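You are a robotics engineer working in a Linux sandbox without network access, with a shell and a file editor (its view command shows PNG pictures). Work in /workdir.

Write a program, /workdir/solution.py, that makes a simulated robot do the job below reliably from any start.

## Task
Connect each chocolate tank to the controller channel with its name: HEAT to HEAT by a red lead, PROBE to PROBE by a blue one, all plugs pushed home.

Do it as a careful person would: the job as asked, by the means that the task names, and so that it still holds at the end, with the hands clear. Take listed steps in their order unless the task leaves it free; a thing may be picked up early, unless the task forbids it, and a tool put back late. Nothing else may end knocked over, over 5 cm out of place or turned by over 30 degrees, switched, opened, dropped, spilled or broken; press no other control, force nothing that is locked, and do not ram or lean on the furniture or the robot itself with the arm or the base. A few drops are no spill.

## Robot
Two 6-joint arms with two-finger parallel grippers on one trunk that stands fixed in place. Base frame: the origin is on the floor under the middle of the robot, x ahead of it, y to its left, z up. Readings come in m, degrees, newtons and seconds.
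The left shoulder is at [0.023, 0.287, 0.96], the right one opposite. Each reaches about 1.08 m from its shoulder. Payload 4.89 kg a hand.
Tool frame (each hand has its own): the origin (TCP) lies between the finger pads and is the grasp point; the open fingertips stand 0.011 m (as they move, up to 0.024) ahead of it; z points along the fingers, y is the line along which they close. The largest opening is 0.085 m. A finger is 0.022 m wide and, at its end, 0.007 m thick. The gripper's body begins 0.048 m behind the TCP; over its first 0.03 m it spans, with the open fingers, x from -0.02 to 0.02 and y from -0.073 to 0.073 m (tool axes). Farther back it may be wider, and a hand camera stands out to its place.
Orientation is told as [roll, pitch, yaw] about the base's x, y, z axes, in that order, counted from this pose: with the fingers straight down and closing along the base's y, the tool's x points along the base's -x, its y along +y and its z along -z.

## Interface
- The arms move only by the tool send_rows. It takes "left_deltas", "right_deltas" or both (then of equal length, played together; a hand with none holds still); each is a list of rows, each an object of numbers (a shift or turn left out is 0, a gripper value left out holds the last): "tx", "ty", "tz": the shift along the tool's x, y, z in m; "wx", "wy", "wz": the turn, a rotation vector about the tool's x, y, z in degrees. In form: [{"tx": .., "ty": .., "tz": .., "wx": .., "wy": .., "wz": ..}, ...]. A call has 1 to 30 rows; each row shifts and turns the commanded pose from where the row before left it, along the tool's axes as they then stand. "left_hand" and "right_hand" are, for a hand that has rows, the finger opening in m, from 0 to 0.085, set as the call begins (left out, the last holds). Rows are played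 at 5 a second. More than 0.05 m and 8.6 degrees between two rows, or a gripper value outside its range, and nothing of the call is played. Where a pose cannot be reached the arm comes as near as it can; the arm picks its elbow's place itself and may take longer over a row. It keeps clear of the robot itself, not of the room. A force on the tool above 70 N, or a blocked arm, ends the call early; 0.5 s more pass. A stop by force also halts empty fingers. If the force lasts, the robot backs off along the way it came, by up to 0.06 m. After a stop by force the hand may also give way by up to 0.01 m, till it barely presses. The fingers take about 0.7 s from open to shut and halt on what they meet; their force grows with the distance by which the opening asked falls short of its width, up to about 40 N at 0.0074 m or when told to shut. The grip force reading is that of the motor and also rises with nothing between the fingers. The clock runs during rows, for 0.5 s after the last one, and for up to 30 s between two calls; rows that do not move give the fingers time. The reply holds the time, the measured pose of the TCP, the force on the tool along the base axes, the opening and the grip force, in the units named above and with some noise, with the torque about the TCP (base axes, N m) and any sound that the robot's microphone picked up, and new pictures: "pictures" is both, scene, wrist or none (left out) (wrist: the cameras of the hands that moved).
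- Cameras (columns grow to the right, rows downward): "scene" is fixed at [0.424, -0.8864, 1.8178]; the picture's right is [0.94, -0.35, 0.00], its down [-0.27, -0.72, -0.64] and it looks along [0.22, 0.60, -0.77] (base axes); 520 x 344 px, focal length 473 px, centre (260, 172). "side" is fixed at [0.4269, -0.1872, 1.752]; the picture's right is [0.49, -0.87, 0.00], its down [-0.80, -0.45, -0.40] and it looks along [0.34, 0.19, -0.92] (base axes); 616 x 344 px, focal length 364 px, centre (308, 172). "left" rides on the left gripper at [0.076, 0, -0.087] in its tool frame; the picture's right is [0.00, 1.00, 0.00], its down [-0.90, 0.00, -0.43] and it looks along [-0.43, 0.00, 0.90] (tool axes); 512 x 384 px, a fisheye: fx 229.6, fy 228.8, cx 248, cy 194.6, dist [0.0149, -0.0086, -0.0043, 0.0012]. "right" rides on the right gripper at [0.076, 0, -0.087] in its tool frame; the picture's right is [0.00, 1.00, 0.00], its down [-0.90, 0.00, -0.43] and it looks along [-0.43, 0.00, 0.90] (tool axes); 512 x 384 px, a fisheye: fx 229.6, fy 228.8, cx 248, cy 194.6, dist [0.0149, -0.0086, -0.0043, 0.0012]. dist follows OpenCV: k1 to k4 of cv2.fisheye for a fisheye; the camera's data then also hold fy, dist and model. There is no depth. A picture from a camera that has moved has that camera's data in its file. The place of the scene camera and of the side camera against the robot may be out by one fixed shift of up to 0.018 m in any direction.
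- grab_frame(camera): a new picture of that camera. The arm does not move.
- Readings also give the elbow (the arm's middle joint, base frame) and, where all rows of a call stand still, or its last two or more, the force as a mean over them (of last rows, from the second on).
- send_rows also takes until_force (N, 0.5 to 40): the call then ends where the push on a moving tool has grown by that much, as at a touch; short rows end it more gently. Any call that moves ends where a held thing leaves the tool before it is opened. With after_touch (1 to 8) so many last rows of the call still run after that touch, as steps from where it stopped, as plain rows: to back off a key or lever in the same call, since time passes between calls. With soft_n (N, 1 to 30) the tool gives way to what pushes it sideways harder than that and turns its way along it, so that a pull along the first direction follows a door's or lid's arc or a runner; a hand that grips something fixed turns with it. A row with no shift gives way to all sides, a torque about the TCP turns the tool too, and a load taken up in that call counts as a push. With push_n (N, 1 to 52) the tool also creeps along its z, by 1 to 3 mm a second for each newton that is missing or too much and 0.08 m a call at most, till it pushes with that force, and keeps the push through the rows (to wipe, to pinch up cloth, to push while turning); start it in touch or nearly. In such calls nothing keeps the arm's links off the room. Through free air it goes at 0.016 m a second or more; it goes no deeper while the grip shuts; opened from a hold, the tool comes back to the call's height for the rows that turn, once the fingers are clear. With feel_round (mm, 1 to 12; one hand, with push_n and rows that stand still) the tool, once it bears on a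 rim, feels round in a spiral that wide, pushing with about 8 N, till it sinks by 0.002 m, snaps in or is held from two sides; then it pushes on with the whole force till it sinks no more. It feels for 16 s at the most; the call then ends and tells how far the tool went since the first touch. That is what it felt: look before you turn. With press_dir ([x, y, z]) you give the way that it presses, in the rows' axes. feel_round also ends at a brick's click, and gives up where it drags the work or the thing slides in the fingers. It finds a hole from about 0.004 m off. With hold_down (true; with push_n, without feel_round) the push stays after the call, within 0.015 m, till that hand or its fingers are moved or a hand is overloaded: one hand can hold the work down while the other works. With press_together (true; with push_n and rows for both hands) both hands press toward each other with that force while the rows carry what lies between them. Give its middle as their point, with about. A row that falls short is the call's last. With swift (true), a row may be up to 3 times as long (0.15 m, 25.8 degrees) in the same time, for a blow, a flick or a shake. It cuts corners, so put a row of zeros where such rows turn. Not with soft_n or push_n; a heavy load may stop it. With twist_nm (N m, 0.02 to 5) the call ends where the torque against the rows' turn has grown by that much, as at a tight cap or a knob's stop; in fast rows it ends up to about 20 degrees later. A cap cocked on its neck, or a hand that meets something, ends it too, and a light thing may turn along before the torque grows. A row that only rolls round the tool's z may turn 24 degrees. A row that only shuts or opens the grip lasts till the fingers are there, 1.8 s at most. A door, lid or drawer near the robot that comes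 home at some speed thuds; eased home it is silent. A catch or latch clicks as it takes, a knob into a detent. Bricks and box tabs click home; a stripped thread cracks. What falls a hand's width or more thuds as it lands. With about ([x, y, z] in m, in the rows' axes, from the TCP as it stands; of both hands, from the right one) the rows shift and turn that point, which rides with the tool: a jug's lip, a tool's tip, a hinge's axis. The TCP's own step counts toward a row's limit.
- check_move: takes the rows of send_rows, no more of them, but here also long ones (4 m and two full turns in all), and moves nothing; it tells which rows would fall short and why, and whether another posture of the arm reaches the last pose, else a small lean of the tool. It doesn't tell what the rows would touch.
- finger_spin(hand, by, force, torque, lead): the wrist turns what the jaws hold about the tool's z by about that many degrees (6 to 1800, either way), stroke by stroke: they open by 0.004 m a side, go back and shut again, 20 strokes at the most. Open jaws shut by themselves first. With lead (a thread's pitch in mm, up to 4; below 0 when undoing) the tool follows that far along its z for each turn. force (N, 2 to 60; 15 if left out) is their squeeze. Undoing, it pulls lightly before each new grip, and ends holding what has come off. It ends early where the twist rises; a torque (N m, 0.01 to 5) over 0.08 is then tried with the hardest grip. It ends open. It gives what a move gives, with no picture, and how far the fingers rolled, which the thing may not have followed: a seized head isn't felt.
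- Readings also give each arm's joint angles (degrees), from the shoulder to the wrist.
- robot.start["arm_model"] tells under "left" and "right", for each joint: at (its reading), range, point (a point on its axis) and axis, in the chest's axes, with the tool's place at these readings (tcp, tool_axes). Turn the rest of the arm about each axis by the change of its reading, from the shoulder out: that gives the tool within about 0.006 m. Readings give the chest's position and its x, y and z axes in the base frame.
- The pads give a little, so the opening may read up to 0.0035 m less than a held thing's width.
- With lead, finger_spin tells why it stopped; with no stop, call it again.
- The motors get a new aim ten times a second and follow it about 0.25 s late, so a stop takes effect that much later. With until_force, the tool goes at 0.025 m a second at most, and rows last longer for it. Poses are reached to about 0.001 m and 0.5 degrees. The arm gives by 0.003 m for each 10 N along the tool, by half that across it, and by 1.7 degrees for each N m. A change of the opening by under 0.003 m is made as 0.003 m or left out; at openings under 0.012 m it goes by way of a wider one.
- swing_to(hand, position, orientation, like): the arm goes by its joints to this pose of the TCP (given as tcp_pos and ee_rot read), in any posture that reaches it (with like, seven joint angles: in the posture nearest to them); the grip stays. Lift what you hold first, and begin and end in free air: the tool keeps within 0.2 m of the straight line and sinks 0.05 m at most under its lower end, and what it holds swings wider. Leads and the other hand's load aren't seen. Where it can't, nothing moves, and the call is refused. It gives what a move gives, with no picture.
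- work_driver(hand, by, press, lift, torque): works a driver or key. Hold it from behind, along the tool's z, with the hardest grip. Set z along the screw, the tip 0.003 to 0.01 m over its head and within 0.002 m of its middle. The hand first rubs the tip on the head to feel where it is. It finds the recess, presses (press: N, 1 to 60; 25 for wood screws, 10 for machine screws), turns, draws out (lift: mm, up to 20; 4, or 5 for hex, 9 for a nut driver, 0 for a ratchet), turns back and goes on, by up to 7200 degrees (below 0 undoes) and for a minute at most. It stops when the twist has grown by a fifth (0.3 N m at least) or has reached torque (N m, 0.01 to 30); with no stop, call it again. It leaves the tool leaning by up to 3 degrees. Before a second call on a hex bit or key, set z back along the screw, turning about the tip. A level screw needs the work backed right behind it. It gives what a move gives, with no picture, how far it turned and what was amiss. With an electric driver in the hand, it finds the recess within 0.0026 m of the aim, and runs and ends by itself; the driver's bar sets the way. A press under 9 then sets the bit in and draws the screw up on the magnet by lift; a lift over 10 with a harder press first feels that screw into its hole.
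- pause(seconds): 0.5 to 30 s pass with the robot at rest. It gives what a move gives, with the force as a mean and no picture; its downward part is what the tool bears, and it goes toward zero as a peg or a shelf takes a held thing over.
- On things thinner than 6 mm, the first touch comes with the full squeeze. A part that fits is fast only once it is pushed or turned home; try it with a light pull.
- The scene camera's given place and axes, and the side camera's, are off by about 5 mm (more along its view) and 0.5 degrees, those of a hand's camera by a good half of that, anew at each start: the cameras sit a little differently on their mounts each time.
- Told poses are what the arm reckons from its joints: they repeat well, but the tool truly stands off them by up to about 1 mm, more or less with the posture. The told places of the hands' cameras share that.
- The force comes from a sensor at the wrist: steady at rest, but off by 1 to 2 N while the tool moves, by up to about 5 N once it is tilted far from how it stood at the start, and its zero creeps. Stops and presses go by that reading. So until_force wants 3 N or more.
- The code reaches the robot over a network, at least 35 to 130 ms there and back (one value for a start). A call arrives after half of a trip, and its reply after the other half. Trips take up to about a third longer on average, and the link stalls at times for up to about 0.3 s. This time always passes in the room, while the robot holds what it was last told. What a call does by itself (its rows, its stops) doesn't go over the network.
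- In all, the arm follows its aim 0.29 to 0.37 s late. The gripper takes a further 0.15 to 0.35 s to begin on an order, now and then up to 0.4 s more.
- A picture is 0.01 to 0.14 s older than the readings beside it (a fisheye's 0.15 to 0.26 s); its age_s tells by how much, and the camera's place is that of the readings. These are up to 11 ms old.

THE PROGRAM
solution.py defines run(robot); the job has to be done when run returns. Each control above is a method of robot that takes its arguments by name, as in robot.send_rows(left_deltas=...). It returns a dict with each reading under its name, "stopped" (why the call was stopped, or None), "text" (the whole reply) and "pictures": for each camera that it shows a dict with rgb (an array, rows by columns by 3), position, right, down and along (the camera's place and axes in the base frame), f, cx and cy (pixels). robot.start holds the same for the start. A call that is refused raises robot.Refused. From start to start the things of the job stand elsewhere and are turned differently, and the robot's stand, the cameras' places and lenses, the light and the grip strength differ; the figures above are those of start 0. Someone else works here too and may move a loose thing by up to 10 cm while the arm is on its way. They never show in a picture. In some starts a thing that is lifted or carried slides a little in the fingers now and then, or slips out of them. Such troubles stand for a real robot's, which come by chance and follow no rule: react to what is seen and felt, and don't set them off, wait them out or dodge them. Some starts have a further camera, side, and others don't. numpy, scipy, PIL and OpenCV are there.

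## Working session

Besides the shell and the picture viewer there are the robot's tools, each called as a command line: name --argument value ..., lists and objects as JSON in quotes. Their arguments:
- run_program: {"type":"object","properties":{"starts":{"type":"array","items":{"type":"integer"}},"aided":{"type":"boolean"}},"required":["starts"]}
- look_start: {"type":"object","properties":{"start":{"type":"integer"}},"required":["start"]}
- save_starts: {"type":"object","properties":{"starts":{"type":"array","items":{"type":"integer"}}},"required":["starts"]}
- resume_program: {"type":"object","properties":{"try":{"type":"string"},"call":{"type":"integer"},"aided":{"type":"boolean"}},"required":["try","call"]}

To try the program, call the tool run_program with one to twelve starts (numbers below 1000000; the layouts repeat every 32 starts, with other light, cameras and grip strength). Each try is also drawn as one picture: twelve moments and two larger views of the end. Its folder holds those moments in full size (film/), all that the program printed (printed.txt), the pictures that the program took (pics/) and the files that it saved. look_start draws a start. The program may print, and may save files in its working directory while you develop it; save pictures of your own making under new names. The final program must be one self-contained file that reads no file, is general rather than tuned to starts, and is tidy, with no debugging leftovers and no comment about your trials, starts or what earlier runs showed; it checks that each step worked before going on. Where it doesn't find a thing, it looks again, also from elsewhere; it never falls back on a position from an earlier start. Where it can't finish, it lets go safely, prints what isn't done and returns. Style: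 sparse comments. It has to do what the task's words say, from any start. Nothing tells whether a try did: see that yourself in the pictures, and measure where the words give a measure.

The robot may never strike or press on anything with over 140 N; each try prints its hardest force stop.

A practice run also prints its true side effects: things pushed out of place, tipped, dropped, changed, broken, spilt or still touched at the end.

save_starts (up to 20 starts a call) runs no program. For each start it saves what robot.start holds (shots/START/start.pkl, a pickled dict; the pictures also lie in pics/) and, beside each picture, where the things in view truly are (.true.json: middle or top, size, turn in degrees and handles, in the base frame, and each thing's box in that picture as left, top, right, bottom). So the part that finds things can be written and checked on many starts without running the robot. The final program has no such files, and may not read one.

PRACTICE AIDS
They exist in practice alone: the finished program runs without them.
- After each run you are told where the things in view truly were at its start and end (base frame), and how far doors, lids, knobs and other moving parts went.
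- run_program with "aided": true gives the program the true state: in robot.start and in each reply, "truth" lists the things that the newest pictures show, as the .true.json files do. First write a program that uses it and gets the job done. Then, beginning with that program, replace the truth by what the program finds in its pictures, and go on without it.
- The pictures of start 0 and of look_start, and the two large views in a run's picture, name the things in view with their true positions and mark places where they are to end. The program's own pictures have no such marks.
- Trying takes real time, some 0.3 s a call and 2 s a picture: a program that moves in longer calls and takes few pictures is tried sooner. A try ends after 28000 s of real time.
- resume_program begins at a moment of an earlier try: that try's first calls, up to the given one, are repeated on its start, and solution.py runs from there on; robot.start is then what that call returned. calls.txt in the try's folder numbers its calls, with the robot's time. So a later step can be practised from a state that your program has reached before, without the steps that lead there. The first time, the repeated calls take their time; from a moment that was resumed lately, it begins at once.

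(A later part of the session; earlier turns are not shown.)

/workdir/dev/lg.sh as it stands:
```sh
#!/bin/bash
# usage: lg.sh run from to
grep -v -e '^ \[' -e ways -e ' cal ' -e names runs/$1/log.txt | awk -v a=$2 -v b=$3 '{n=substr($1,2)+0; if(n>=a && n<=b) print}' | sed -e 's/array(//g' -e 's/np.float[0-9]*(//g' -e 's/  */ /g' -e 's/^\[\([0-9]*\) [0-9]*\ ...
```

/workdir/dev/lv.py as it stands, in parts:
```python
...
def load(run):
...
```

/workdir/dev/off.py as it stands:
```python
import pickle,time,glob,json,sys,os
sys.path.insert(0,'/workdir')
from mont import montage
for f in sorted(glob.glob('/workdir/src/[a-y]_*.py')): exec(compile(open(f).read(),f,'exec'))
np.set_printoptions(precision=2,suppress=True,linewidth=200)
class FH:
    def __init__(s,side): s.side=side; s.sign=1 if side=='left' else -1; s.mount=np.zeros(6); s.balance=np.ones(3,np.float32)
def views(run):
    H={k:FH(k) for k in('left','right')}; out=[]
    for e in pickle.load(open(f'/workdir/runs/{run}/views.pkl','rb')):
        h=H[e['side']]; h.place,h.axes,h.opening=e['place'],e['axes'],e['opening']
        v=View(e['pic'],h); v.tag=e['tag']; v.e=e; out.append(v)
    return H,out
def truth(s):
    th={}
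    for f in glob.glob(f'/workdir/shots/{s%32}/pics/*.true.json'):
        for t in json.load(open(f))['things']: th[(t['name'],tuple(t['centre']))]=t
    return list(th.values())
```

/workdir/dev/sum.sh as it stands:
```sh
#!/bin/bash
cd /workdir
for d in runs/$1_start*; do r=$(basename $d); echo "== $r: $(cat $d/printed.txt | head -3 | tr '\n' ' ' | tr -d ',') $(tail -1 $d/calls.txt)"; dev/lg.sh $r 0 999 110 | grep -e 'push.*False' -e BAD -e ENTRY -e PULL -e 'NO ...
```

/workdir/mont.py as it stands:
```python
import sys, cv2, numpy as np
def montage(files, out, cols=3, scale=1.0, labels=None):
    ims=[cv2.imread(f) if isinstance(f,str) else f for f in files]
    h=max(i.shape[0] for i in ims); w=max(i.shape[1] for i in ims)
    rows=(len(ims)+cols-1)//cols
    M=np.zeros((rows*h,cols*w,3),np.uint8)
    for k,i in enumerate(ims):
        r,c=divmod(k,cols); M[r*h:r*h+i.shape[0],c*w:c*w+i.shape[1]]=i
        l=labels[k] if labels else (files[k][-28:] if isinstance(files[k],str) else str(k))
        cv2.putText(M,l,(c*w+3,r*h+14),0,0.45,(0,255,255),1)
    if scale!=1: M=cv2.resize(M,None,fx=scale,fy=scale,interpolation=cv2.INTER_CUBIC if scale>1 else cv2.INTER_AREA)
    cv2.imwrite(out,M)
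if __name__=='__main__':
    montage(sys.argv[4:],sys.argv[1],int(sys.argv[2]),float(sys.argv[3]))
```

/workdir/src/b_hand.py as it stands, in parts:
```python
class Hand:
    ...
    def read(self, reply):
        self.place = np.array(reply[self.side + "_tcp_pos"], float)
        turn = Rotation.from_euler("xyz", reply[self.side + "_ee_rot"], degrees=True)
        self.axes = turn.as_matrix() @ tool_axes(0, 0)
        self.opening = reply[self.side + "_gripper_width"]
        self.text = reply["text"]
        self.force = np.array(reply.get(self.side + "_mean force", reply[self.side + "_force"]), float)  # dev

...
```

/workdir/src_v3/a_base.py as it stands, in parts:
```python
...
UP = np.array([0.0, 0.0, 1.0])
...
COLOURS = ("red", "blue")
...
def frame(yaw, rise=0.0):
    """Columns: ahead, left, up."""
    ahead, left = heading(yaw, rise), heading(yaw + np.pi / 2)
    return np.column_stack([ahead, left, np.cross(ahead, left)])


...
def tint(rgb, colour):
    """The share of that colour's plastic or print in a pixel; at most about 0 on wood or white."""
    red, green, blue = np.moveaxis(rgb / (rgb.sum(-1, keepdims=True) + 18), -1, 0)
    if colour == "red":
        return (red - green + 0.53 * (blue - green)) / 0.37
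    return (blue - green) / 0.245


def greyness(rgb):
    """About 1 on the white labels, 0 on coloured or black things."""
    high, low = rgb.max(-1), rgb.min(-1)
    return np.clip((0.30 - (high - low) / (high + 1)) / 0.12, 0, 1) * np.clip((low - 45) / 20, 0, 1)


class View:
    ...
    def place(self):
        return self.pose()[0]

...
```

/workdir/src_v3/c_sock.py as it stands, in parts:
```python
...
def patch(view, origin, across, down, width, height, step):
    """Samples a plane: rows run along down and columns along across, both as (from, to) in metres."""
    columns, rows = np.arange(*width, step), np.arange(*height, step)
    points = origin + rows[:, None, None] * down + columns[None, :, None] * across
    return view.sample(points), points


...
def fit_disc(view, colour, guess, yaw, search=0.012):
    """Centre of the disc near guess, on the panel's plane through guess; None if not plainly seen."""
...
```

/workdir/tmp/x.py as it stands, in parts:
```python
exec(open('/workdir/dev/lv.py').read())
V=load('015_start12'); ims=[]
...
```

run_program --starts '[61,62,63,38,44,32,35,37,39,40,41,42]'

```text
start 61: the program ran to its end; ended at 870 s after 406 calls; force stops 0; side effects: none; picture: runs/020_start61/film.png
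truly, at the start (base frame, m): red lead middle [0.593, 0.16, 0.742]; red plug middle [0.71, 0.205, 0.747], turned -100.0 degrees; red plug middle [0.687, 0.077, 0.748], turned -100.0 degrees; blue lead middle [0.675, 0.105, 0.743]; blue plug middle [0.787, 0.165, 0.746], turned -92.0 degrees; blue plug middle [0.782, 0.035, 0.746], turned -92.0 degrees; red lead middle [0.658, -0.159, 0.743]; red plug middle [0.774, -0.109, 0.747], turned -98.0 degrees; red plug middle [0.755, -0.238, 0.747], turned -98.0 degrees; blue lead middle [0.725, -0.441, 0.743]; blue plug middle [0.812, -0.348, 0.746], turned -73.0 degrees; blue plug middle [0.849, -0.472, 0.746], turned -73.0 degrees
truly, at the end (base frame, m): red lead middle [0.755, 0.129, 0.759]; red plug middle [0.845, 0.231, 0.776], turned -87.0 degrees; red plug middle [0.864, 0.033, 0.776], turned -90.0 degrees; blue lead middle [0.756, 0.064, 0.758]; blue plug middle [0.851, 0.161, 0.776], turned -87.0 degrees; blue plug middle [0.866, -0.023, 0.776], turned -90.0 degrees; red lead middle [0.759, -0.171, 0.757]; red plug middle [0.864, -0.087, 0.776], turned -90.0 degrees; red plug middle [0.856, -0.261, 0.776], turned -90.0 degrees; blue lead middle [0.765, -0.248, 0.756]; blue plug middle [0.867, -0.143, 0.776], turned -90.0 degrees; blue plug middle [0.858, -0.331, 0.776], turned -90.0 degrees
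filled [1, 1, 1, 1, 1, 1, 1, 1] failures [0, 2, 0, 0, 0, 4, 0, 0]

start 62: the program ran to its end; ended at 525 s after 255 calls; force stops 0; side effects: none; picture: runs/020_start62/film.png
truly, at the start (base frame, m): red lead middle [0.68, 0.347, 0.743]; red plug middle [0.802, 0.376, 0.747], turned -108.0 degrees; red plug middle [0.763, 0.252, 0.747], turned -108.0 degrees; blue lead middle [0.659, 0.115, 0.743]; blue plug middle [0.757, 0.196, 0.746], turned -81.0 degrees; blue plug middle [0.777, 0.067, 0.746], turned -81.0 degrees; red lead middle [0.688, -0.058, 0.743]; red plug middle [0.797, 0.004, 0.747], turned -92.0 degrees; red plug middle [0.793, -0.126, 0.747], turned -92.0 degrees; blue lead middle [0.677, -0.244, 0.743]; blue plug middle [0.804, -0.237, 0.746], turned -118.0 degrees; blue plug middle [0.744, -0.353, 0.746], turned -118.0 degrees
truly, at the end (base frame, m): red lead middle [0.742, 0.173, 0.759]; red plug middle [0.846, 0.265, 0.776], turned -87.0 degrees; red plug middle [0.843, 0.084, 0.776], turned -92.0 degrees; blue lead middle [0.742, 0.113, 0.758]; blue plug middle [0.852, 0.195, 0.776], turned -87.0 degrees; blue plug middle [0.843, 0.027, 0.776], turned -92.0 degrees; red lead middle [0.739, -0.132, 0.757]; red plug middle [0.838, -0.036, 0.776], turned -92.0 degrees; red plug middle [0.836, -0.233, 0.776], turned -89.0 degrees; blue lead middle [0.74, -0.199, 0.759]; blue plug middle [0.838, -0.093, 0.776], turned -92.0 degrees; blue plug middle [0.841, -0.303, 0.776], turned -89.0 degrees
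filled [1, 1, 1, 1, 1, 1, 1, 1] failures [0, 0, 0, 0, 0, 0, 0, 0]

start 63: the program ran to its end; ended at 518 s after 252 calls; force stops 0; side effects: none; picture: runs/020_start63/film.png
truly, at the start (base frame, m): red lead middle [0.594, 0.176, 0.742]; red plug middle [0.68, 0.266, 0.747], turned -75.0 degrees; red plug middle [0.714, 0.141, 0.747], turned -75.0 degrees; blue lead middle [0.705, -0.079, 0.743]; blue plug middle [0.811, -0.009, 0.746], turned -87.0 degrees; blue plug middle [0.818, -0.139, 0.746], turned -87.0 degrees; red lead middle [0.669, -0.178, 0.744]; red plug middle [0.75, -0.082, 0.747], turned -72.0 degrees; red plug middle [0.792, -0.205, 0.747], turned -71.0 degrees; blue lead middle [0.69, -0.431, 0.743]; blue plug middle [0.779, -0.34, 0.746], turned -75.0 degrees; blue plug middle [0.813, -0.465, 0.746], turned -75.0 degrees
truly, at the end (base frame, m): red lead middle [0.757, 0.12, 0.757]; red plug middle [0.851, 0.221, 0.776], turned -83.0 degrees; red plug middle [0.864, 0.029, 0.776], turned -91.0 degrees; blue lead middle [0.759, 0.056, 0.758]; blue plug middle [0.862, 0.152, 0.776], turned -83.0 degrees; blue plug middle [0.865, -0.027, 0.776], turned -91.0 degrees; red lead middle [0.757, -0.187, 0.757]; red plug middle [0.861, -0.09, 0.777], turned -91.0 degrees; red plug middle [0.849, -0.286, 0.776], turned -88.0 degrees; blue lead middle [0.759, -0.25, 0.76]; blue plug middle [0.862, -0.147, 0.776], turned -91.0 degrees; blue plug middle [0.854, -0.356, 0.776], turned -88.0 degrees
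filled [1, 1, 1, 1, 1, 1, 1, 1] failures [0, 0, 0, 0, 0, 0, 0, 0]

start 38: the program ran to its end; ended at 515 s after 255 calls; force stops 0; side effects: none; picture: runs/020_start38/film.png
truly, at the start (base frame, m): red lead middle [0.688, 0.292, 0.743]; red plug middle [0.812, 0.314, 0.747], turned -111.0 degrees; red plug middle [0.765, 0.193, 0.747], turned -111.0 degrees; blue lead middle [0.684, -0.096, 0.744]; blue plug middle [0.759, 0.015, 0.746], turned -64.0 degrees; blue plug middle [0.804, -0.111, 0.746], turned -61.0 degrees; red lead middle [0.674, -0.113, 0.743]; red plug middle [0.789, -0.067, 0.747], turned -100.0 degrees; red plug middle [0.77, -0.196, 0.747], turned -100.0 degrees; blue lead middle [0.66, -0.296, 0.743]; blue plug middle [0.788, -0.297, 0.746], turned -121.0 degrees; blue plug middle [0.72, -0.408, 0.746], turned -121.0 degrees
truly, at the end (base frame, m): red lead middle [0.763, 0.145, 0.757]; red plug middle [0.852, 0.248, 0.776], turned -96.0 degrees; red plug middle [0.864, 0.038, 0.776], turned -90.0 degrees; blue lead middle [0.757, 0.079, 0.757]; blue plug middle [0.847, 0.179, 0.776], turned -96.0 degrees; blue plug middle [0.866, -0.018, 0.776], turned -90.0 degrees; red lead middle [0.762, -0.18, 0.756]; red plug middle [0.864, -0.082, 0.776], turned -90.0 degrees; red plug middle [0.855, -0.281, 0.776], turned -85.0 degrees; blue lead middle [0.766, -0.248, 0.759]; blue plug middle [0.866, -0.138, 0.776], turned -90.0 degrees; blue plug middle [0.863, -0.351, 0.776], turned -86.0 degrees
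filled [1, 1, 1, 1, 1, 1, 1, 1] failures [0, 0, 0, 0, 0, 0, 0, 0]

start 44: the program ran to its end; ended at 715 s after 332 calls; force stops 0; side effects: none; picture: runs/020_start44/film.png
truly, at the start (base frame, m): red lead middle [0.691, 0.34, 0.743]; red plug middle [0.814, 0.363, 0.747], turned -111.0 degrees; red plug middle [0.768, 0.241, 0.747], turned -111.0 degrees; blue lead middle [0.7, -0.054, 0.743]; blue plug middle [0.809, 0.011, 0.746], turned -90.0 degrees; blue plug middle [0.81, -0.119, 0.746], turned -90.0 degrees; red lead middle [0.68, -0.125, 0.744]; red plug middle [0.791, -0.076, 0.747], turned -100.0 degrees; red plug middle [0.782, -0.207, 0.747], turned -98.0 degrees; blue lead middle [0.661, -0.357, 0.743]; blue plug middle [0.741, -0.257, 0.746], turned -69.0 degrees; blue plug middle [0.787, -0.379, 0.746], turned -69.0 degrees
truly, at the end (base frame, m): red lead middle [0.757, 0.146, 0.759]; red plug middle [0.85, 0.257, 0.776], turned -82.0 degrees; red plug middle [0.859, 0.04, 0.776], turned -96.0 degrees; blue lead middle [0.758, 0.082, 0.757]; blue plug middle [0.862, 0.188, 0.776], turned -82.0 degrees; blue plug middle [0.856, -0.016, 0.776], turned -96.0 degrees; red lead middle [0.759, -0.178, 0.756]; red plug middle [0.847, -0.079, 0.776], turned -96.0 degrees; red plug middle [0.864, -0.28, 0.776], turned -90.0 degrees; blue lead middle [0.758, -0.243, 0.758]; blue plug middle [0.844, -0.135, 0.776], turned -96.0 degrees; blue plug middle [0.866, -0.35, 0.776], turned -90.0 degrees
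filled [1, 1, 1, 1, 1, 1, 1, 1] failures [0, 2, 0, 0, 0, 0, 0, 0]

start 32: the program ran to its end; ended at 113 s after 68 calls; force stops 0; side effects: none; picture: runs/020_start32/film.png
truly, at the start (base frame, m): red lead middle [0.715, 0.225, 0.743]; red plug middle [0.831, 0.272, 0.747], turned -100.0 degrees; red plug middle [0.81, 0.143, 0.747], turned -100.0 degrees; blue lead middle [0.669, 0.003, 0.743]; blue plug middle [0.758, 0.094, 0.746], turned -75.0 degrees; blue plug middle [0.791, -0.032, 0.746], turned -75.0 degrees; red lead middle [0.672, -0.209, 0.743]; red plug middle [0.781, -0.147, 0.747], turned -92.0 degrees; red plug middle [0.777, -0.277, 0.747], turned -92.0 degrees; blue lead middle [0.637, -0.346, 0.743]; blue plug middle [0.764, -0.331, 0.746], turned -114.0 degrees; blue plug middle [0.711, -0.45, 0.746], turned -114.0 degrees
truly, at the end (base frame, m): red lead middle [0.715, 0.225, 0.743]; red plug middle [0.831, 0.272, 0.747], turned -100.0 degrees; red plug middle [0.81, 0.143, 0.747], turned -100.0 degrees; blue lead middle [0.669, 0.003, 0.743]; blue plug middle [0.758, 0.094, 0.746], turned -75.0 degrees; blue plug middle [0.791, -0.032, 0.746], turned -75.0 degrees; red lead middle [0.672, -0.209, 0.743]; red plug middle [0.781, -0.147, 0.747], turned -92.0 degrees; red plug middle [0.777, -0.277, 0.747], turned -92.0 degrees; blue lead middle [0.637, -0.346, 0.743]; blue plug middle [0.764, -0.331, 0.746], turned -114.0 degrees; blue plug middle [0.711, -0.45, 0.746], turned -114.0 degrees
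Not done: the sockets and their names could not be made out, so no lead is connected.

start 35: the program ran to its end; ended at 718 s after 342 calls; force stops 0; side effects: none; picture: runs/020_start35/film.png
truly, at the start (base frame, m): red lead middle [0.679, 0.295, 0.743]; red plug middle [0.8, 0.329, 0.747], turned -105.0 degrees; red plug middle [0.766, 0.204, 0.747], turned -105.0 degrees; blue lead middle [0.706, 0.003, 0.743]; blue plug middle [0.788, 0.1, 0.746], turned -74.0 degrees; blue plug middle [0.833, -0.036, 0.746], turned -75.0 degrees; red lead middle [0.66, 0.032, 0.745]; red plug middle [0.788, 0.034, 0.747], turned -116.0 degrees; red plug middle [0.722, -0.072, 0.748], turned -118.0 degrees; blue lead middle [0.694, -0.203, 0.743]; blue plug middle [0.816, -0.168, 0.746], turned -105.0 degrees; blue plug middle [0.783, -0.294, 0.746], turned -105.0 degrees
truly, at the end (base frame, m): red lead middle [0.756, 0.12, 0.762]; red plug middle [0.852, 0.214, 0.776], turned -84.0 degrees; red plug middle [0.864, 0.038, 0.776], turned -90.0 degrees; blue lead middle [0.759, 0.058, 0.758]; blue plug middle [0.862, 0.145, 0.776], turned -84.0 degrees; blue plug middle [0.867, -0.018, 0.776], turned -90.0 degrees; red lead middle [0.756, -0.163, 0.758]; red plug middle [0.864, -0.082, 0.776], turned -90.0 degrees; red plug middle [0.854, -0.244, 0.776], turned -93.0 degrees; blue lead middle [0.756, -0.221, 0.758]; blue plug middle [0.867, -0.138, 0.776], turned -90.0 degrees; blue plug middle [0.852, -0.314, 0.776], turned -93.0 degrees
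filled [1, 1, 1, 1, 1, 1, 1, 1] failures [0, 0, 0, 0, 0, 0, 2, 0]

start 37: the program ran to its end; ended at 531 s after 255 calls; force stops 0; side effects: none; picture: runs/020_start37/film.png
truly, at the start (base frame, m): red lead middle [0.701, 0.107, 0.743]; red plug middle [0.806, 0.177, 0.747], turned -88.0 degrees; red plug middle [0.811, 0.047, 0.747], turned -88.0 degrees; blue lead middle [0.673, -0.097, 0.743]; blue plug middle [0.756, 0.0, 0.746], turned -71.0 degrees; blue plug middle [0.798, -0.123, 0.746], turned -71.0 degrees; red lead middle [0.663, -0.19, 0.744]; red plug middle [0.709, -0.073, 0.747], turned -52.0 degrees; red plug middle [0.788, -0.177, 0.747], turned -53.0 degrees; blue lead middle [0.623, -0.407, 0.743]; blue plug middle [0.731, -0.339, 0.746], turned -88.0 degrees; blue plug middle [0.735, -0.469, 0.746], turned -88.0 degrees
truly, at the end (base frame, m): red lead middle [0.751, 0.036, 0.759]; red plug middle [0.848, 0.13, 0.776], turned -87.0 degrees; red plug middle [0.857, -0.056, 0.776], turned -93.0 degrees; blue lead middle [0.751, -0.028, 0.758]; blue plug middle [0.854, 0.061, 0.776], turned -86.0 degrees; blue plug middle [0.856, -0.112, 0.776], turned -93.0 degrees; red lead middle [0.748, -0.267, 0.759]; red plug middle [0.851, -0.176, 0.776], turned -93.0 degrees; red plug middle [0.845, -0.366, 0.776], turned -93.0 degrees; blue lead middle [0.747, -0.329, 0.758]; blue plug middle [0.85, -0.232, 0.776], turned -93.0 degrees; blue plug middle [0.843, -0.436, 0.776], turned -93.0 degrees
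filled [1, 1, 1, 1, 1, 1, 1, 1] failures [0, 0, 0, 0, 0, 0, 0, 0]

start 39: the program ran to its end; ended at 772 s after 374 calls; force stops 0; side effects: none; picture: runs/020_start39/film.png
truly, at the start (base frame, m): red lead middle [0.699, 0.302, 0.743]; red plug middle [0.81, 0.36, 0.747], turned -93.0 degrees; red plug middle [0.802, 0.23, 0.747], turned -93.0 degrees; blue lead middle [0.673, 0.055, 0.743]; blue plug middle [0.783, 0.12, 0.746], turned -90.0 degrees; blue plug middle [0.783, -0.01, 0.746], turned -90.0 degrees; red lead middle [0.664, -0.076, 0.743]; red plug middle [0.788, -0.058, 0.747], turned -113.0 degrees; red plug middle [0.738, -0.178, 0.747], turned -113.0 degrees; blue lead middle [0.685, -0.348, 0.743]; blue plug middle [0.81, -0.32, 0.746], turned -108.0 degrees; blue plug middle [0.77, -0.444, 0.746], turned -108.0 degrees
truly, at the end (base frame, m): red lead middle [0.759, 0.151, 0.757]; red plug middle [0.864, 0.249, 0.776], turned -90.0 degrees; red plug middle [0.849, 0.044, 0.776], turned -93.0 degrees; blue lead middle [0.756, 0.09, 0.759]; blue plug middle [0.867, 0.179, 0.776], turned -90.0 degrees; blue plug middle [0.849, -0.012, 0.776], turned -93.0 degrees; red lead middle [0.742, -0.16, 0.757]; red plug middle [0.844, -0.075, 0.776], turned -93.0 degrees; red plug middle [0.844, -0.249, 0.776], turned -92.0 degrees; blue lead middle [0.744, -0.233, 0.76]; blue plug middle [0.843, -0.132, 0.776], turned -92.0 degrees; blue plug middle [0.844, -0.32, 0.776], turned -92.0 degrees
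filled [1, 1, 1, 1, 1, 1, 1, 1] failures [0, 0, 0, 2, 0, 2, 0, 0]

start 40: the program ran to its end; ended at 718 s after 346 calls; force stops 0; side effects: none; picture: runs/020_start40/film.png
truly, at the start (base frame, m): red lead middle [0.616, 0.24, 0.743]; red plug middle [0.715, 0.318, 0.747], turned -83.0 degrees; red plug middle [0.731, 0.189, 0.748], turned -83.0 degrees; blue lead middle [0.704, 0.139, 0.743]; blue plug middle [0.812, 0.206, 0.746], turned -89.0 degrees; blue plug middle [0.814, 0.076, 0.746], turned -89.0 degrees; red lead middle [0.694, -0.093, 0.743]; red plug middle [0.796, -0.021, 0.747], turned -86.0 degrees; red plug middle [0.806, -0.15, 0.747], turned -86.0 degrees; blue lead middle [0.696, -0.301, 0.743]; blue plug middle [0.822, -0.283, 0.746], turned -113.0 degrees; blue plug middle [0.771, -0.403, 0.746], turned -113.0 degrees
truly, at the end (base frame, m): red lead middle [0.755, 0.195, 0.758]; red plug middle [0.86, 0.291, 0.776], turned -89.0 degrees; red plug middle [0.849, 0.097, 0.776], turned -88.0 degrees; blue lead middle [0.756, 0.132, 0.758]; blue plug middle [0.863, 0.221, 0.776], turned -89.0 degrees; blue plug middle [0.853, 0.041, 0.776], turned -88.0 degrees; red lead middle [0.765, -0.144, 0.759]; red plug middle [0.854, -0.023, 0.776], turned -87.0 degrees; red plug middle [0.864, -0.23, 0.776], turned -90.0 degrees; blue lead middle [0.766, -0.182, 0.76]; blue plug middle [0.858, -0.079, 0.776], turned -87.0 degrees; blue plug middle [0.866, -0.3, 0.776], turned -90.0 degrees
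filled [1, 1, 1, 1, 1, 1, 1, 1] failures [0, 0, 0, 0, 2, 0, 0, 0]

start 41: the program ran to its end; ended at 725 s after 346 calls; force stops 0; side effects: none; picture: runs/020_start41/film.png
truly, at the start (base frame, m): red lead middle [0.708, 0.121, 0.743]; red plug middle [0.799, 0.207, 0.747], turned -78.0 degrees; red plug middle [0.826, 0.08, 0.747], turned -78.0 degrees; blue lead middle [0.699, -0.078, 0.743]; blue plug middle [0.789, 0.012, 0.746], turned -76.0 degrees; blue plug middle [0.821, -0.114, 0.746], turned -76.0 degrees; red lead middle [0.672, -0.169, 0.744]; red plug middle [0.734, -0.06, 0.747], turned -61.0 degrees; red plug middle [0.797, -0.174, 0.747], turned -61.0 degrees; blue lead middle [0.683, -0.364, 0.743]; blue plug middle [0.797, -0.309, 0.746], turned -95.0 degrees; blue plug middle [0.786, -0.439, 0.746], turned -95.0 degrees
truly, at the end (base frame, m): red lead middle [0.764, 0.139, 0.757]; red plug middle [0.858, 0.239, 0.776], turned -91.0 degrees; red plug middle [0.864, 0.038, 0.776], turned -90.0 degrees; blue lead middle [0.761, 0.069, 0.757]; blue plug middle [0.859, 0.169, 0.776], turned -91.0 degrees; blue plug middle [0.866, -0.018, 0.776], turned -90.0 degrees; red lead middle [0.756, -0.171, 0.757]; red plug middle [0.864, -0.082, 0.776], turned -90.0 degrees; red plug middle [0.848, -0.271, 0.776], turned -95.0 degrees; blue lead middle [0.755, -0.233, 0.76]; blue plug middle [0.866, -0.138, 0.776], turned -90.0 degrees; blue plug middle [0.844, -0.341, 0.776], turned -95.0 degrees
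filled [1, 1, 1, 1, 1, 1, 1, 1] failures [0, 0, 0, 0, 0, 2, 0, 0]

start 42: the program ran to its end; ended at 488 s after 248 calls; force stops 0; side effects: none; picture: runs/020_start42/film.png
truly, at the start (base frame, m): red lead middle [0.681, 0.285, 0.743]; red plug middle [0.806, 0.275, 0.747], turned -126.0 degrees; red plug middle [0.729, 0.17, 0.747], turned -126.0 degrees; blue lead middle [0.674, 0.195, 0.744]; blue plug middle [0.801, 0.206, 0.746], turned -116.0 degrees; blue plug middle [0.745, 0.089, 0.746], turned -115.0 degrees; red lead middle [0.661, -0.074, 0.743]; red plug middle [0.747, 0.018, 0.747], turned -75.0 degrees; red plug middle [0.782, -0.108, 0.747], turned -74.0 degrees; blue lead middle [0.62, -0.248, 0.743]; blue plug middle [0.714, -0.162, 0.746], turned -78.0 degrees; blue plug middle [0.741, -0.289, 0.746], turned -78.0 degrees
truly, at the end (base frame, m): red lead middle [0.756, 0.245, 0.756]; red plug middle [0.856, 0.342, 0.776], turned -89.0 degrees; red plug middle [0.855, 0.146, 0.776], turned -92.0 degrees; blue lead middle [0.755, 0.182, 0.758]; blue plug middle [0.86, 0.272, 0.776], turned -88.0 degrees; blue plug middle [0.856, 0.09, 0.776], turned -91.0 degrees; red lead middle [0.753, -0.07, 0.757]; red plug middle [0.852, 0.026, 0.776], turned -91.0 degrees; red plug middle [0.851, -0.17, 0.776], turned -91.0 degrees; blue lead middle [0.753, -0.132, 0.76]; blue plug middle [0.853, -0.03, 0.776], turned -91.0 degrees; blue plug middle [0.852, -0.24, 0.776], turned -92.0 degrees
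filled [1, 1, 1, 1, 1, 1, 1, 1] failures [0, 0, 0, 0, 0, 0, 0, 0]
```

```bash
cd /workdir && cat runs/020_start32/log.txt | cut -c1-250 | head -60; cat dev/lv.py; dev/sum.sh 020 8 | sed -e 's/\[[0-9]*\] PRESS[^;]*;\[[0-9]*\] push[^;]*;//g'
```

```text
[9 51] cal left 18 18 [0, 7, 0, 7] [ 0.25  2.26 -3.28 -4.27 -4.11 -0.92] [[867.   177.   775.5 ]
 [867.03 112.95 775.51]
 [879.   -18.   775.5 ]
 [880.28 -67.75 775.69]]
[18 102] cal left 16 16 [0, 7, 0, 6] [-0.69  2.34 -3.88 -1.59 -5.88 -1.98] [[867.   177.   775.5 ]
 [867.07 112.49 776.53]
 [879.   -18.   775.5 ]
 [880.24 -68.27 776.57]]
[27 160] cal left 18 18 [0, 7, 0, 7] [-0.49  2.38 -3.66 -1.87 -6.42 -0.88] [[867.   177.   775.5 ]
 [867.26 112.92 776.31]
 [879.   -18.   775.5 ]
 [880.65 -67.88 776.36]]
exec(open('/workdir/dev/off.py').read())
def note(*a): pass
def load(run):
    out=[]
    with open(f'/workdir/runs/{run}/views.pkl','rb') as f:
        while True:
            try: e=pickle.load(f)
            except EOFError: break
            h=FH(e['side']); h.mount,h.balance,h.bench,h.place,h.axes,h.opening=e['mount'],e['balance'],e['bench'],e['place'],e['axes'],e['opening']
            v=View(e['pic'],h); v.e=e; out.append(v)
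    return out
def bgr(v): return np.ascontiguousarray(v.rgb[...,::-1].astype(np.uint8))
if __name__=='__main__' and len(sys.argv)>2 and sys.argv[0].endswith('lv.py'):
    ims=[];lab=[]
    for a in sys.argv[2:]:
        run,ids=a.split(':'); V=load(run)
        for i in ids.split(','):
            ims.append(bgr(V[int(i)-1])); lab.append(f'{run} {i}')
    montage(ims,'/workdir/tmp/a.png',int(sys.argv[1]),1,lab)
== 020_start32: Not done: the sockets and their names could not be made out so no lead is connected.  68 113.2 s send_rows

== 020_start35: filled [1 1 1 1 1 1 1 1] failures [0 0 0 0 0 0 2 0]  342 717.9 s send_rows
[43] ENTRY [-4. -4. 0.];[61] ENTRY [-8. -4. 0.];[61] BLOCKED;[64] PULL [ 705.62 -169.69 744.77] -5.773;[67] ENTRY [0. 0. 0.];[71] PRESS 0.001 0.013;
== 020_start37: filled [1 1 1 1 1 1 1 1] failures [0 0 0 0 0 0 0 0]  255 531.1 s send_rows
[22] push [-1.64 0.24 0.55] [4.1 1. 0. ] False;[22] PRESS 0.001 0.013;
== 020_start38: filled [1 1 1 1 1 1 1 1] failures [0 0 0 0 0 0 0 0]  255 514.8 s send_rows
[61] ENTRY [0. 0. 0.];
== 020_start39: filled [1 1 1 1 1 1 1 1] failures [0 0 0 2 0 2 0 0]  374 771.5 s send_rows
[51] BAD LIFT True;[60] PULL [735.27 29.14 742.2 ] -34.599;[63] ENTRY [-2. 10. 0.];[64] BAD GRIP 0.013 [ 0.82 -0.33 0.75];[67] PULL [ 768.13 -299.93 742.2 ] -10.563;[76] ENTRY [0. 6. 0.];
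== 020_start40: filled [1 1 1 1 1 1 1 1] failures [0 0 0 0 2 0 0 0]  346 718.4 s send_rows
[21] BAD LIFT True;[48] ENTRY [-0. -4. 0.];[66] PULL [759.98 -55.73 743.8 ] 33.414;[69] ENTRY [ 6. -14. 0.];
== 020_start41: filled [1 1 1 1 1 1 1 1] failures [0 0 0 0 0 2 0 0]  346 725.1 s send_rows
[43] ENTRY [0. 0. 0.];[63] BAD LIFT True;[66] PULL [ 750.58 -264.15 743.11] -40.949;[75] PRESS 0.000 0.014;
== 020_start42: filled [1 1 1 1 1 1 1 1] failures [0 0 0 0 0 0 0 0]  248 488.4 s send_rows

== 020_start44: filled [1 1 1 1 1 1 1 1] failures [0 2 0 0 0 0 0 0]  332 715.1 s send_rows
[33] BAD LIFT True;[54] PULL [760.9 15.42 748.25] 8.649;[57] ENTRY [-4. -6. 0.];[77] PRESS 0.000 0.012;
== 020_start61: filled [1 1 1 1 1 1 1 1] failures [0 2 0 0 0 4 0 0]  406 869.5 s send_rows
[33] BAD LIFT True;[56] BAD LIFT True;[59] PULL [739.1 167.86 746.38] -3.744;[62] ENTRY [ -0. -10. 0.];[68] ENTRY [-12. 8. 0.];[68] BLOCKED;[77] ENTRY [0. 0. 0.];[77] BLOCKED;
== 020_start62: filled [1 1 1 1 1 1 1 1] failures [0 0 0 0 0 0 0 0]  255 524.6 s send_rows
[58] push [-2.96 0.01 0.43] [ 3.7 0.3 -0.4] False;[58] PRESS 0.003 0.012;
== 020_start63: filled [1 1 1 1 1 1 1 1] failures [0 0 0 0 0 0 0 0]  252 517.6 s send_rows
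```

```bash
cd /workdir && python3 dev/lv.py 2 020_start32:1,6,8,9 && cat dev/off.py | head -40
```

```text
import pickle,time,glob,json,sys,os
sys.path.insert(0,'/workdir')
from mont import montage
for f in sorted(glob.glob('/workdir/src/[a-y]_*.py')): exec(compile(open(f).read(),f,'exec'))
np.set_printoptions(precision=2,suppress=True,linewidth=200)
class FH:
    def __init__(s,side): s.side=side; s.sign=1 if side=='left' else -1; s.mount=np.zeros(6); s.balance=np.ones(3,np.float32)
def views(run):
    H={k:FH(k) for k in('left','right')}; out=[]
    for e in pickle.load(open(f'/workdir/runs/{run}/views.pkl','rb')):
        h=H[e['side']]; h.place,h.axes,h.opening=e['place'],e['axes'],e['opening']
        v=View(e['pic'],h); v.tag=e['tag']; v.e=e; out.append(v)
    return H,out
def truth(s):
    th={}
    for f in glob.glob(f'/workdir/shots/{s%32}/pics/*.true.json'):
        for t in json.load(open(f))['things']: th[(t['name'],tuple(t['centre']))]=t
    return list(th.values())
```

View /workdir/tmp/a.png

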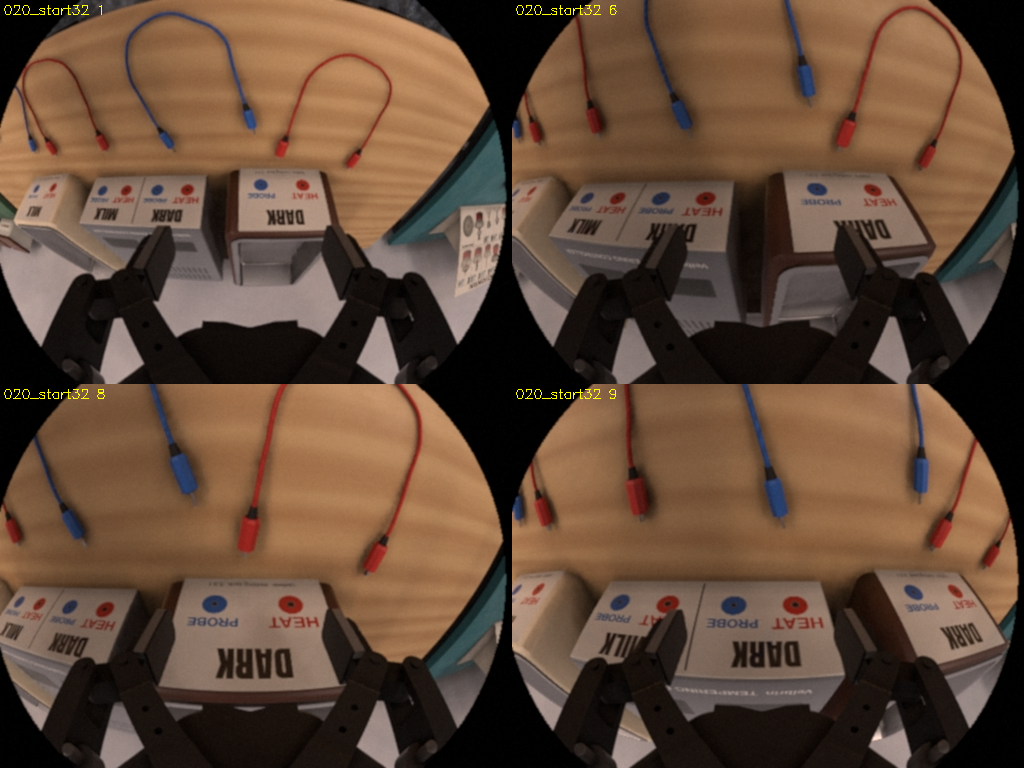

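```bash
cd /workdir && cat > dev/t32.py <<'E'
exec(open('/workdir/dev/lv.py').read().split("if __name__")[0])
V=load('020_start32')
v=V[7]
print(v.hand.balance, v.hand.mount)
for c,g in (('red',np.array([.867,.177,.7755])),('blue',np.array([.867,.113,.7755]))):
    rgb,pts=patch(v,g,frame(0)[:,1],UP,(-.03,.03),(-.03,.03),0.001)
    t=tint(rgb,c)
    print(c,'centre',rgb[30,22:39:2].round(),'\n',t[30,10:50:2].round(2),'\n',greyness(rgb)[30,10:50:2].round(2), rgb[20,8], rgb[50,30])
    print(fit_disc(v,c,g,0))
    cv2.imwrite('/workdir/tmp/%s.png'%c,cv2.resize(np.hstack([rgb[...,::-1],np.repeat(np.clip(t,0,1)[...,None]*255,3,-1),np.repeat(greyness(rgb)[...,None]*255,3,-1)]).astype(np.uint8),None,fx=5,fy=5,interpolation=0))
cv2.imwrite('/workdir/tmp/a.png',np.vstack([cv2.imread('/workdir/tmp/%s.png'%c) for c in COLOURS]))
E
python3 dev/t32.py
```

```text
[1. 1. 1.] [0. 0. 0. 0. 0. 0.]
red centre [[149. 110.  94.]
 [120.  49.  35.]
 [123.  32.  19.]
 [127.  34.  20.]
 [115.  38.  27.]
 [ 81.  34.  25.]
 [ 58.  29.  19.]
 [ 69.  32.  23.]
 [112.  43.  32.]] 
 [0.11 0.1  0.11 0.12 0.11 0.11 0.23 0.78 1.19 1.17 0.97 0.71 0.5  0.61 0.84 1.18 1.26 0.98 0.31 0.13] 
 [0.05 0.08 0.04 0.01 0.   0.09 0.   0.   0.   0.   0.   0.   0.   0.   0.   0.   0.   0.   0.   0.01] [144.23 118.66 102.66] [128.46  65.45  52.42]
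None
blue centre [[37. 50. 81.]
 [38. 50. 81.]
 [41. 51. 76.]
 [50. 51. 66.]
 [51. 50. 65.]
 [46. 53. 75.]
 [39. 52. 83.]
 [38. 53. 84.]
 [40. 50. 78.]] 
 [-0.18 -0.16 -0.16 -0.15  0.08  0.59  0.68  0.67  0.54  0.33  0.33  0.47  0.65  0.66  0.61  0.12 -0.13 -0.18 -0.19 -0.18] 
 [0.07 0.18 0.22 0.37 1.   0.   0.   0.   0.   0.14 0.15 0.   0.   0.   0.   1.   0.5  0.16 0.08 0.16] [131.51 108.51  94.21] [137.94 119.87 111.28]
[0.87 0.11 0.77]
```

View /workdir/tmp/a.png

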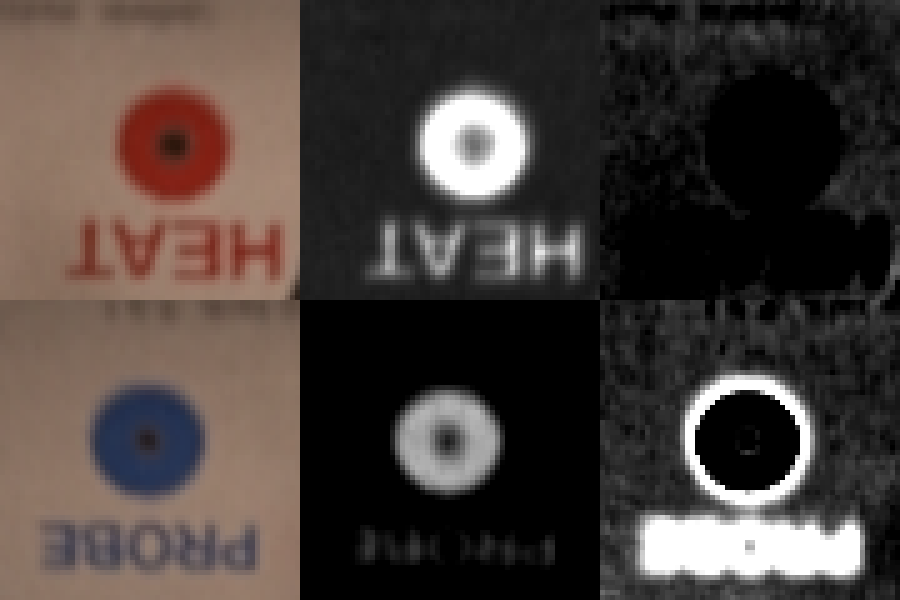

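```bash
cd /workdir && cat > dev/tb.py <<'E'
exec(open('/workdir/dev/lv.py').read().split("if __name__")[0])
seen=set()
for d in sorted(glob.glob('/workdir/runs/*_start*'))[::-1]:
    r=os.path.basename(d); s=r.split('start')[1]
    if s in seen or not os.path.exists(d+'/views.pkl') or int(r[:3])<5: continue
    try: V=load(r)
    except Exception as e: continue
    if len(V)<17 or abs(V[0].hand.place[0]-0.68)>0.01: continue
    seen.add(s)
    out=[]
    for i in (7,14):
        v=V[i]; out.append('%s %s p90=%3d'%(v.hand.side[0],v.hand.balance,np.percentile(v.rgb[150:300,150:350].mean(-1),70)))
    print(r,*out)
E
python3 dev/tb.py; ls shots | wc -l; ls shots/0 shots/0/pics
```

```text
020_start63 l [1.   0.98 1.02] p90=136 r [0.97 0.98 1.06] p90=115
020_start62 l [0.98 0.99 1.03] p90=118 r [0.94 0.99 1.08] p90=121
020_start61 l [0.97 0.98 1.05] p90=129 r [0.98 0.99 1.04] p90=127
020_start44 l [0.94 0.99 1.08] p90=127 r [0.99 0.98 1.04] p90=121
020_start42 l [0.94 0.99 1.09] p90=126 r [0.92 0.99 1.1 ] p90=113
020_start41 l [0.98 0.99 1.03] p90=164 r [0.95 0.99 1.06] p90=157
020_start40 l [0.97 0.98 1.06] p90=129 r [1.08 0.97 0.96] p90=116
020_start39 l [0.99 0.99 1.02] p90=136 r [0.99 0.98 1.04] p90=109
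020_start38 l [0.99 0.97 1.04] p90=168 r [0.98 0.97 1.05] p90=137
020_start37 l [0.92 0.99 1.1 ] p90=123 r [0.95 0.99 1.07] p90=106
020_start35 l [0.95 0.99 1.07] p90=130 r [0.93 1.01 1.07] p90=118
020_start32 l [1. 1. 1.] p90=117 l [1. 1. 1.] p90= 95
019_start60 l [0.94 0.97 1.1 ] p90=158 r [0.88 1.   1.16] p90=163
019_start59 l [1.01 0.99 1.  ] p90=133 r [1.01 0.98 1.01] p90=121
019_start58 l [1.   0.98 1.02] p90=138 r [0.97 0.99 1.04] p90=123
019_start57 l [1.02 0.97 1.01] p90=123 r [0.95 0.99 1.07] p90=142
019_start56 l [0.98 0.99 1.04] p90=147 r [0.96 0.98 1.07] p90=145
019_start55 l [0.97 0.99 1.04] p90=159 r [0.96 0.99 1.05] p90=152
019_start54 l [1.   0.97 1.04] p90=132 r [0.99 0.97 1.04] p90=108
019_start53 l [1.   0.97 1.03] p90=135 r [0.98 0.96 1.06] p90=112
019_start51 l [0.96 0.98 1.07] p90=167 r [0.98 0.97 1.06] p90=110
019_start50 l [0.97 0.96 1.08] p90=137 r [0.96 0.98 1.07] p90=133
019_start48 l [0.98 0.99 1.04] p90=184 r [0.96 0.99 1.06] p90=135
019_start47 l [0.95 0.98 1.08] p90=169 r [0.93 0.98 1.11] p90=140
010_start9 l [0.96 0.98 1.06] p90=156 r [0.96 1.   1.04] p90=152
010_start7 l [0.99 0.99 1.02] p90=105 r [1.   0.99 1.02] p90=118
010_start6 l [0.93 1.   1.08] p90=126 r [0.95 0.99 1.06] p90=107
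010_start5 l [0.99 0.97 1.04] p90=119 r [1.   0.97 1.02] p90=119
010_start49 l [0.89 1.01 1.13] p90=133 r [0.98 0.98 1.04] p90=105
010_start36 l [0.97 0.97 1.06] p90=152 r [0.99 0.98 1.03] p90=140
010_start34 l [0.97 0.98 1.05] p90=135 r [0.97 0.98 1.05] p90=111
010_start33 l [0.95 0.98 1.07] p90=133 r [0.98 0.98 1.04] p90=126
010_start14 l [0.95 0.98 1.08] p90=145 r [0.98 0.98 1.04] p90=132
010_start12 l [0.95 0.99 1.07] p90=131 r [0.94 0.98 1.09] p90=134
010_start11 l [0.98 0.98 1.04] p90=119 r [1.   0.98 1.02] p90=113
010_start10 l [0.97 0.98 1.06] p90=120 r [0.96 0.99 1.05] p90=109
009_start8 l [0.96 0.98 1.07] p90=128 r [0.97 0.97 1.06] p90=114
009_start4 l [0.99 0.98 1.03] p90=153 r [0.99 0.98 1.03] p90= 89
009_start3 l [0.97 0.99 1.04] p90=156 r [0.97 0.98 1.04] p90=134
009_start20 l [0.94 0.98 1.08] p90=121 r [0.97 0.98 1.05] p90=128
009_start2 l [1. 1. 1.] p90=135 r [1.01 1.   0.99] p90=145
009_start17 l [0.93 0.98 1.11] p90=135 r [0.95 0.98 1.07] p90=128
009_start13 l [0.94 0.99 1.07] p90=171 r [0.96 0.99 1.05] p90=144
009_start1 l [0.93 0.99 1.09] p90=124 r [0.94 0.99 1.08] p90=133
008_start0 l [1.03 0.98 1.  ] p90=134 r [1.03 0.98 0.99] p90=129
32
shots/0:
pics
start.pkl

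shots/0/pics:
000_left.json
000_left.png
000_left.true.json
000_right.json
000_right.png
000_right.true.json
000_scene.json
000_scene.png
000_scene.true.json
000_side.json
000_side.png
000_side.true.json
```

save_starts --starts '[5024,5056,5088,5120,5152,5184,5216,5248,5280,5312,5344,5376,5408,5440,5472,5504,5536,5568,5600,5632]'

```text
shots/5024: start.pkl, pics/000_scene.true.json, pics/000_right.true.json, pics/000_left.true.json, pics/000_side.true.json
shots/5056: start.pkl, pics/000_scene.true.json, pics/000_right.true.json, pics/000_left.true.json, pics/000_side.true.json
shots/5088: start.pkl, pics/000_scene.true.json, pics/000_right.true.json, pics/000_left.true.json, pics/000_side.true.json
shots/5120: start.pkl, pics/000_scene.true.json, pics/000_right.true.json, pics/000_left.true.json, pics/000_side.true.json
shots/5152: start.pkl, pics/000_scene.true.json, pics/000_right.true.json, pics/000_left.true.json, pics/000_side.true.json
shots/5184: start.pkl, pics/000_scene.true.json, pics/000_right.true.json, pics/000_left.true.json, pics/000_side.true.json
shots/5216: start.pkl, pics/000_scene.true.json, pics/000_right.true.json, pics/000_left.true.json, pics/000_side.true.json
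shots/5248: start.pkl, pics/000_scene.true.json, pics/000_right.true.json, pics/000_left.true.json, pics/000_side.true.json
shots/5280: start.pkl, pics/000_scene.true.json, pics/000_right.true.json, pics/000_left.true.json, pics/000_side.true.json
shots/5312: start.pkl, pics/000_scene.true.json, pics/000_right.true.json, pics/000_left.true.json, pics/000_side.true.json
shots/5344: start.pkl, pics/000_scene.true.json, pics/000_right.true.json, pics/000_left.true.json, pics/000_side.true.json
shots/5376: start.pkl, pics/000_scene.true.json, pics/000_right.true.json, pics/000_left.true.json, pics/000_side.true.json
shots/5408: start.pkl, pics/000_scene.true.json, pics/000_right.true.json, pics/000_left.true.json, pics/000_side.true.json
shots/5440: start.pkl, pics/000_scene.true.json, pics/000_right.true.json, pics/000_left.true.json, pics/000_side.true.json
shots/5472: start.pkl, pics/000_scene.true.json, pics/000_right.true.json, pics/000_left.true.json, pics/000_side.true.json
shots/5504: start.pkl, pics/000_scene.true.json, pics/000_right.true.json, pics/000_left.true.json, pics/000_side.true.json
shots/5536: start.pkl, pics/000_scene.true.json, pics/000_right.true.json, pics/000_left.true.json, pics/000_side.true.json
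shots/5568: start.pkl, pics/000_scene.true.json, pics/000_right.true.json, pics/000_left.true.json, pics/000_side.true.json
shots/5600: start.pkl, pics/000_scene.true.json, pics/000_right.true.json, pics/000_left.true.json, pics/000_side.true.json
shots/5632: start.pkl, pics/000_scene.true.json, pics/000_right.true.json, pics/000_left.true.json, pics/000_side.true.json
```

```bash
cd /workdir && cat > dev/cast.py <<'E'
import cv2,numpy as np,glob,sys,os
from mont import montage
ims=[];lab=[]
for s in sys.argv[1:]:
    o=[]
    for side in('left','right'):
        im=cv2.imread(f'shots/{s}/pics/000_{side}.png'); f=im[...,::-1].astype(np.float32)
        w=f[120:200,200:300].reshape(-1,3); m=np.median(w,0)
        g=f.mean(-1); noise=np.median(np.abs(g-cv2.medianBlur(g,3))[120:200,200:300])
        lap=np.percentile(np.abs(cv2.Laplacian(cv2.GaussianBlur(g,(0,0),.7),cv2.CV_32F))[200:380,100:400],99.5)/m.mean()
        o.append('%s G=%3d r/g=%.2f b/g=%.2f noise=%.1f sharp=%.2f'%(side[0],m[1],m[0]/m[1],m[2]/m[1],noise,lap))
        if side=='left': ims.append(cv2.resize(im,None,fx=.5,fy=.5,interpolation=cv2.INTER_AREA));lab.append(s)
    print(s,*o)
montage(ims,'tmp/a.png',5,1,lab)
E
PYTHONPATH=. python3 dev/cast.py 0 $(seq 5024 32 5632)
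```

```text
Traceback (most recent call last):
  File "/workdir/dev/cast.py", line 1, in <module>
    import cv2,numpy as np,glob,sys,os
ModuleNotFoundError: No module named 'cv2'
```

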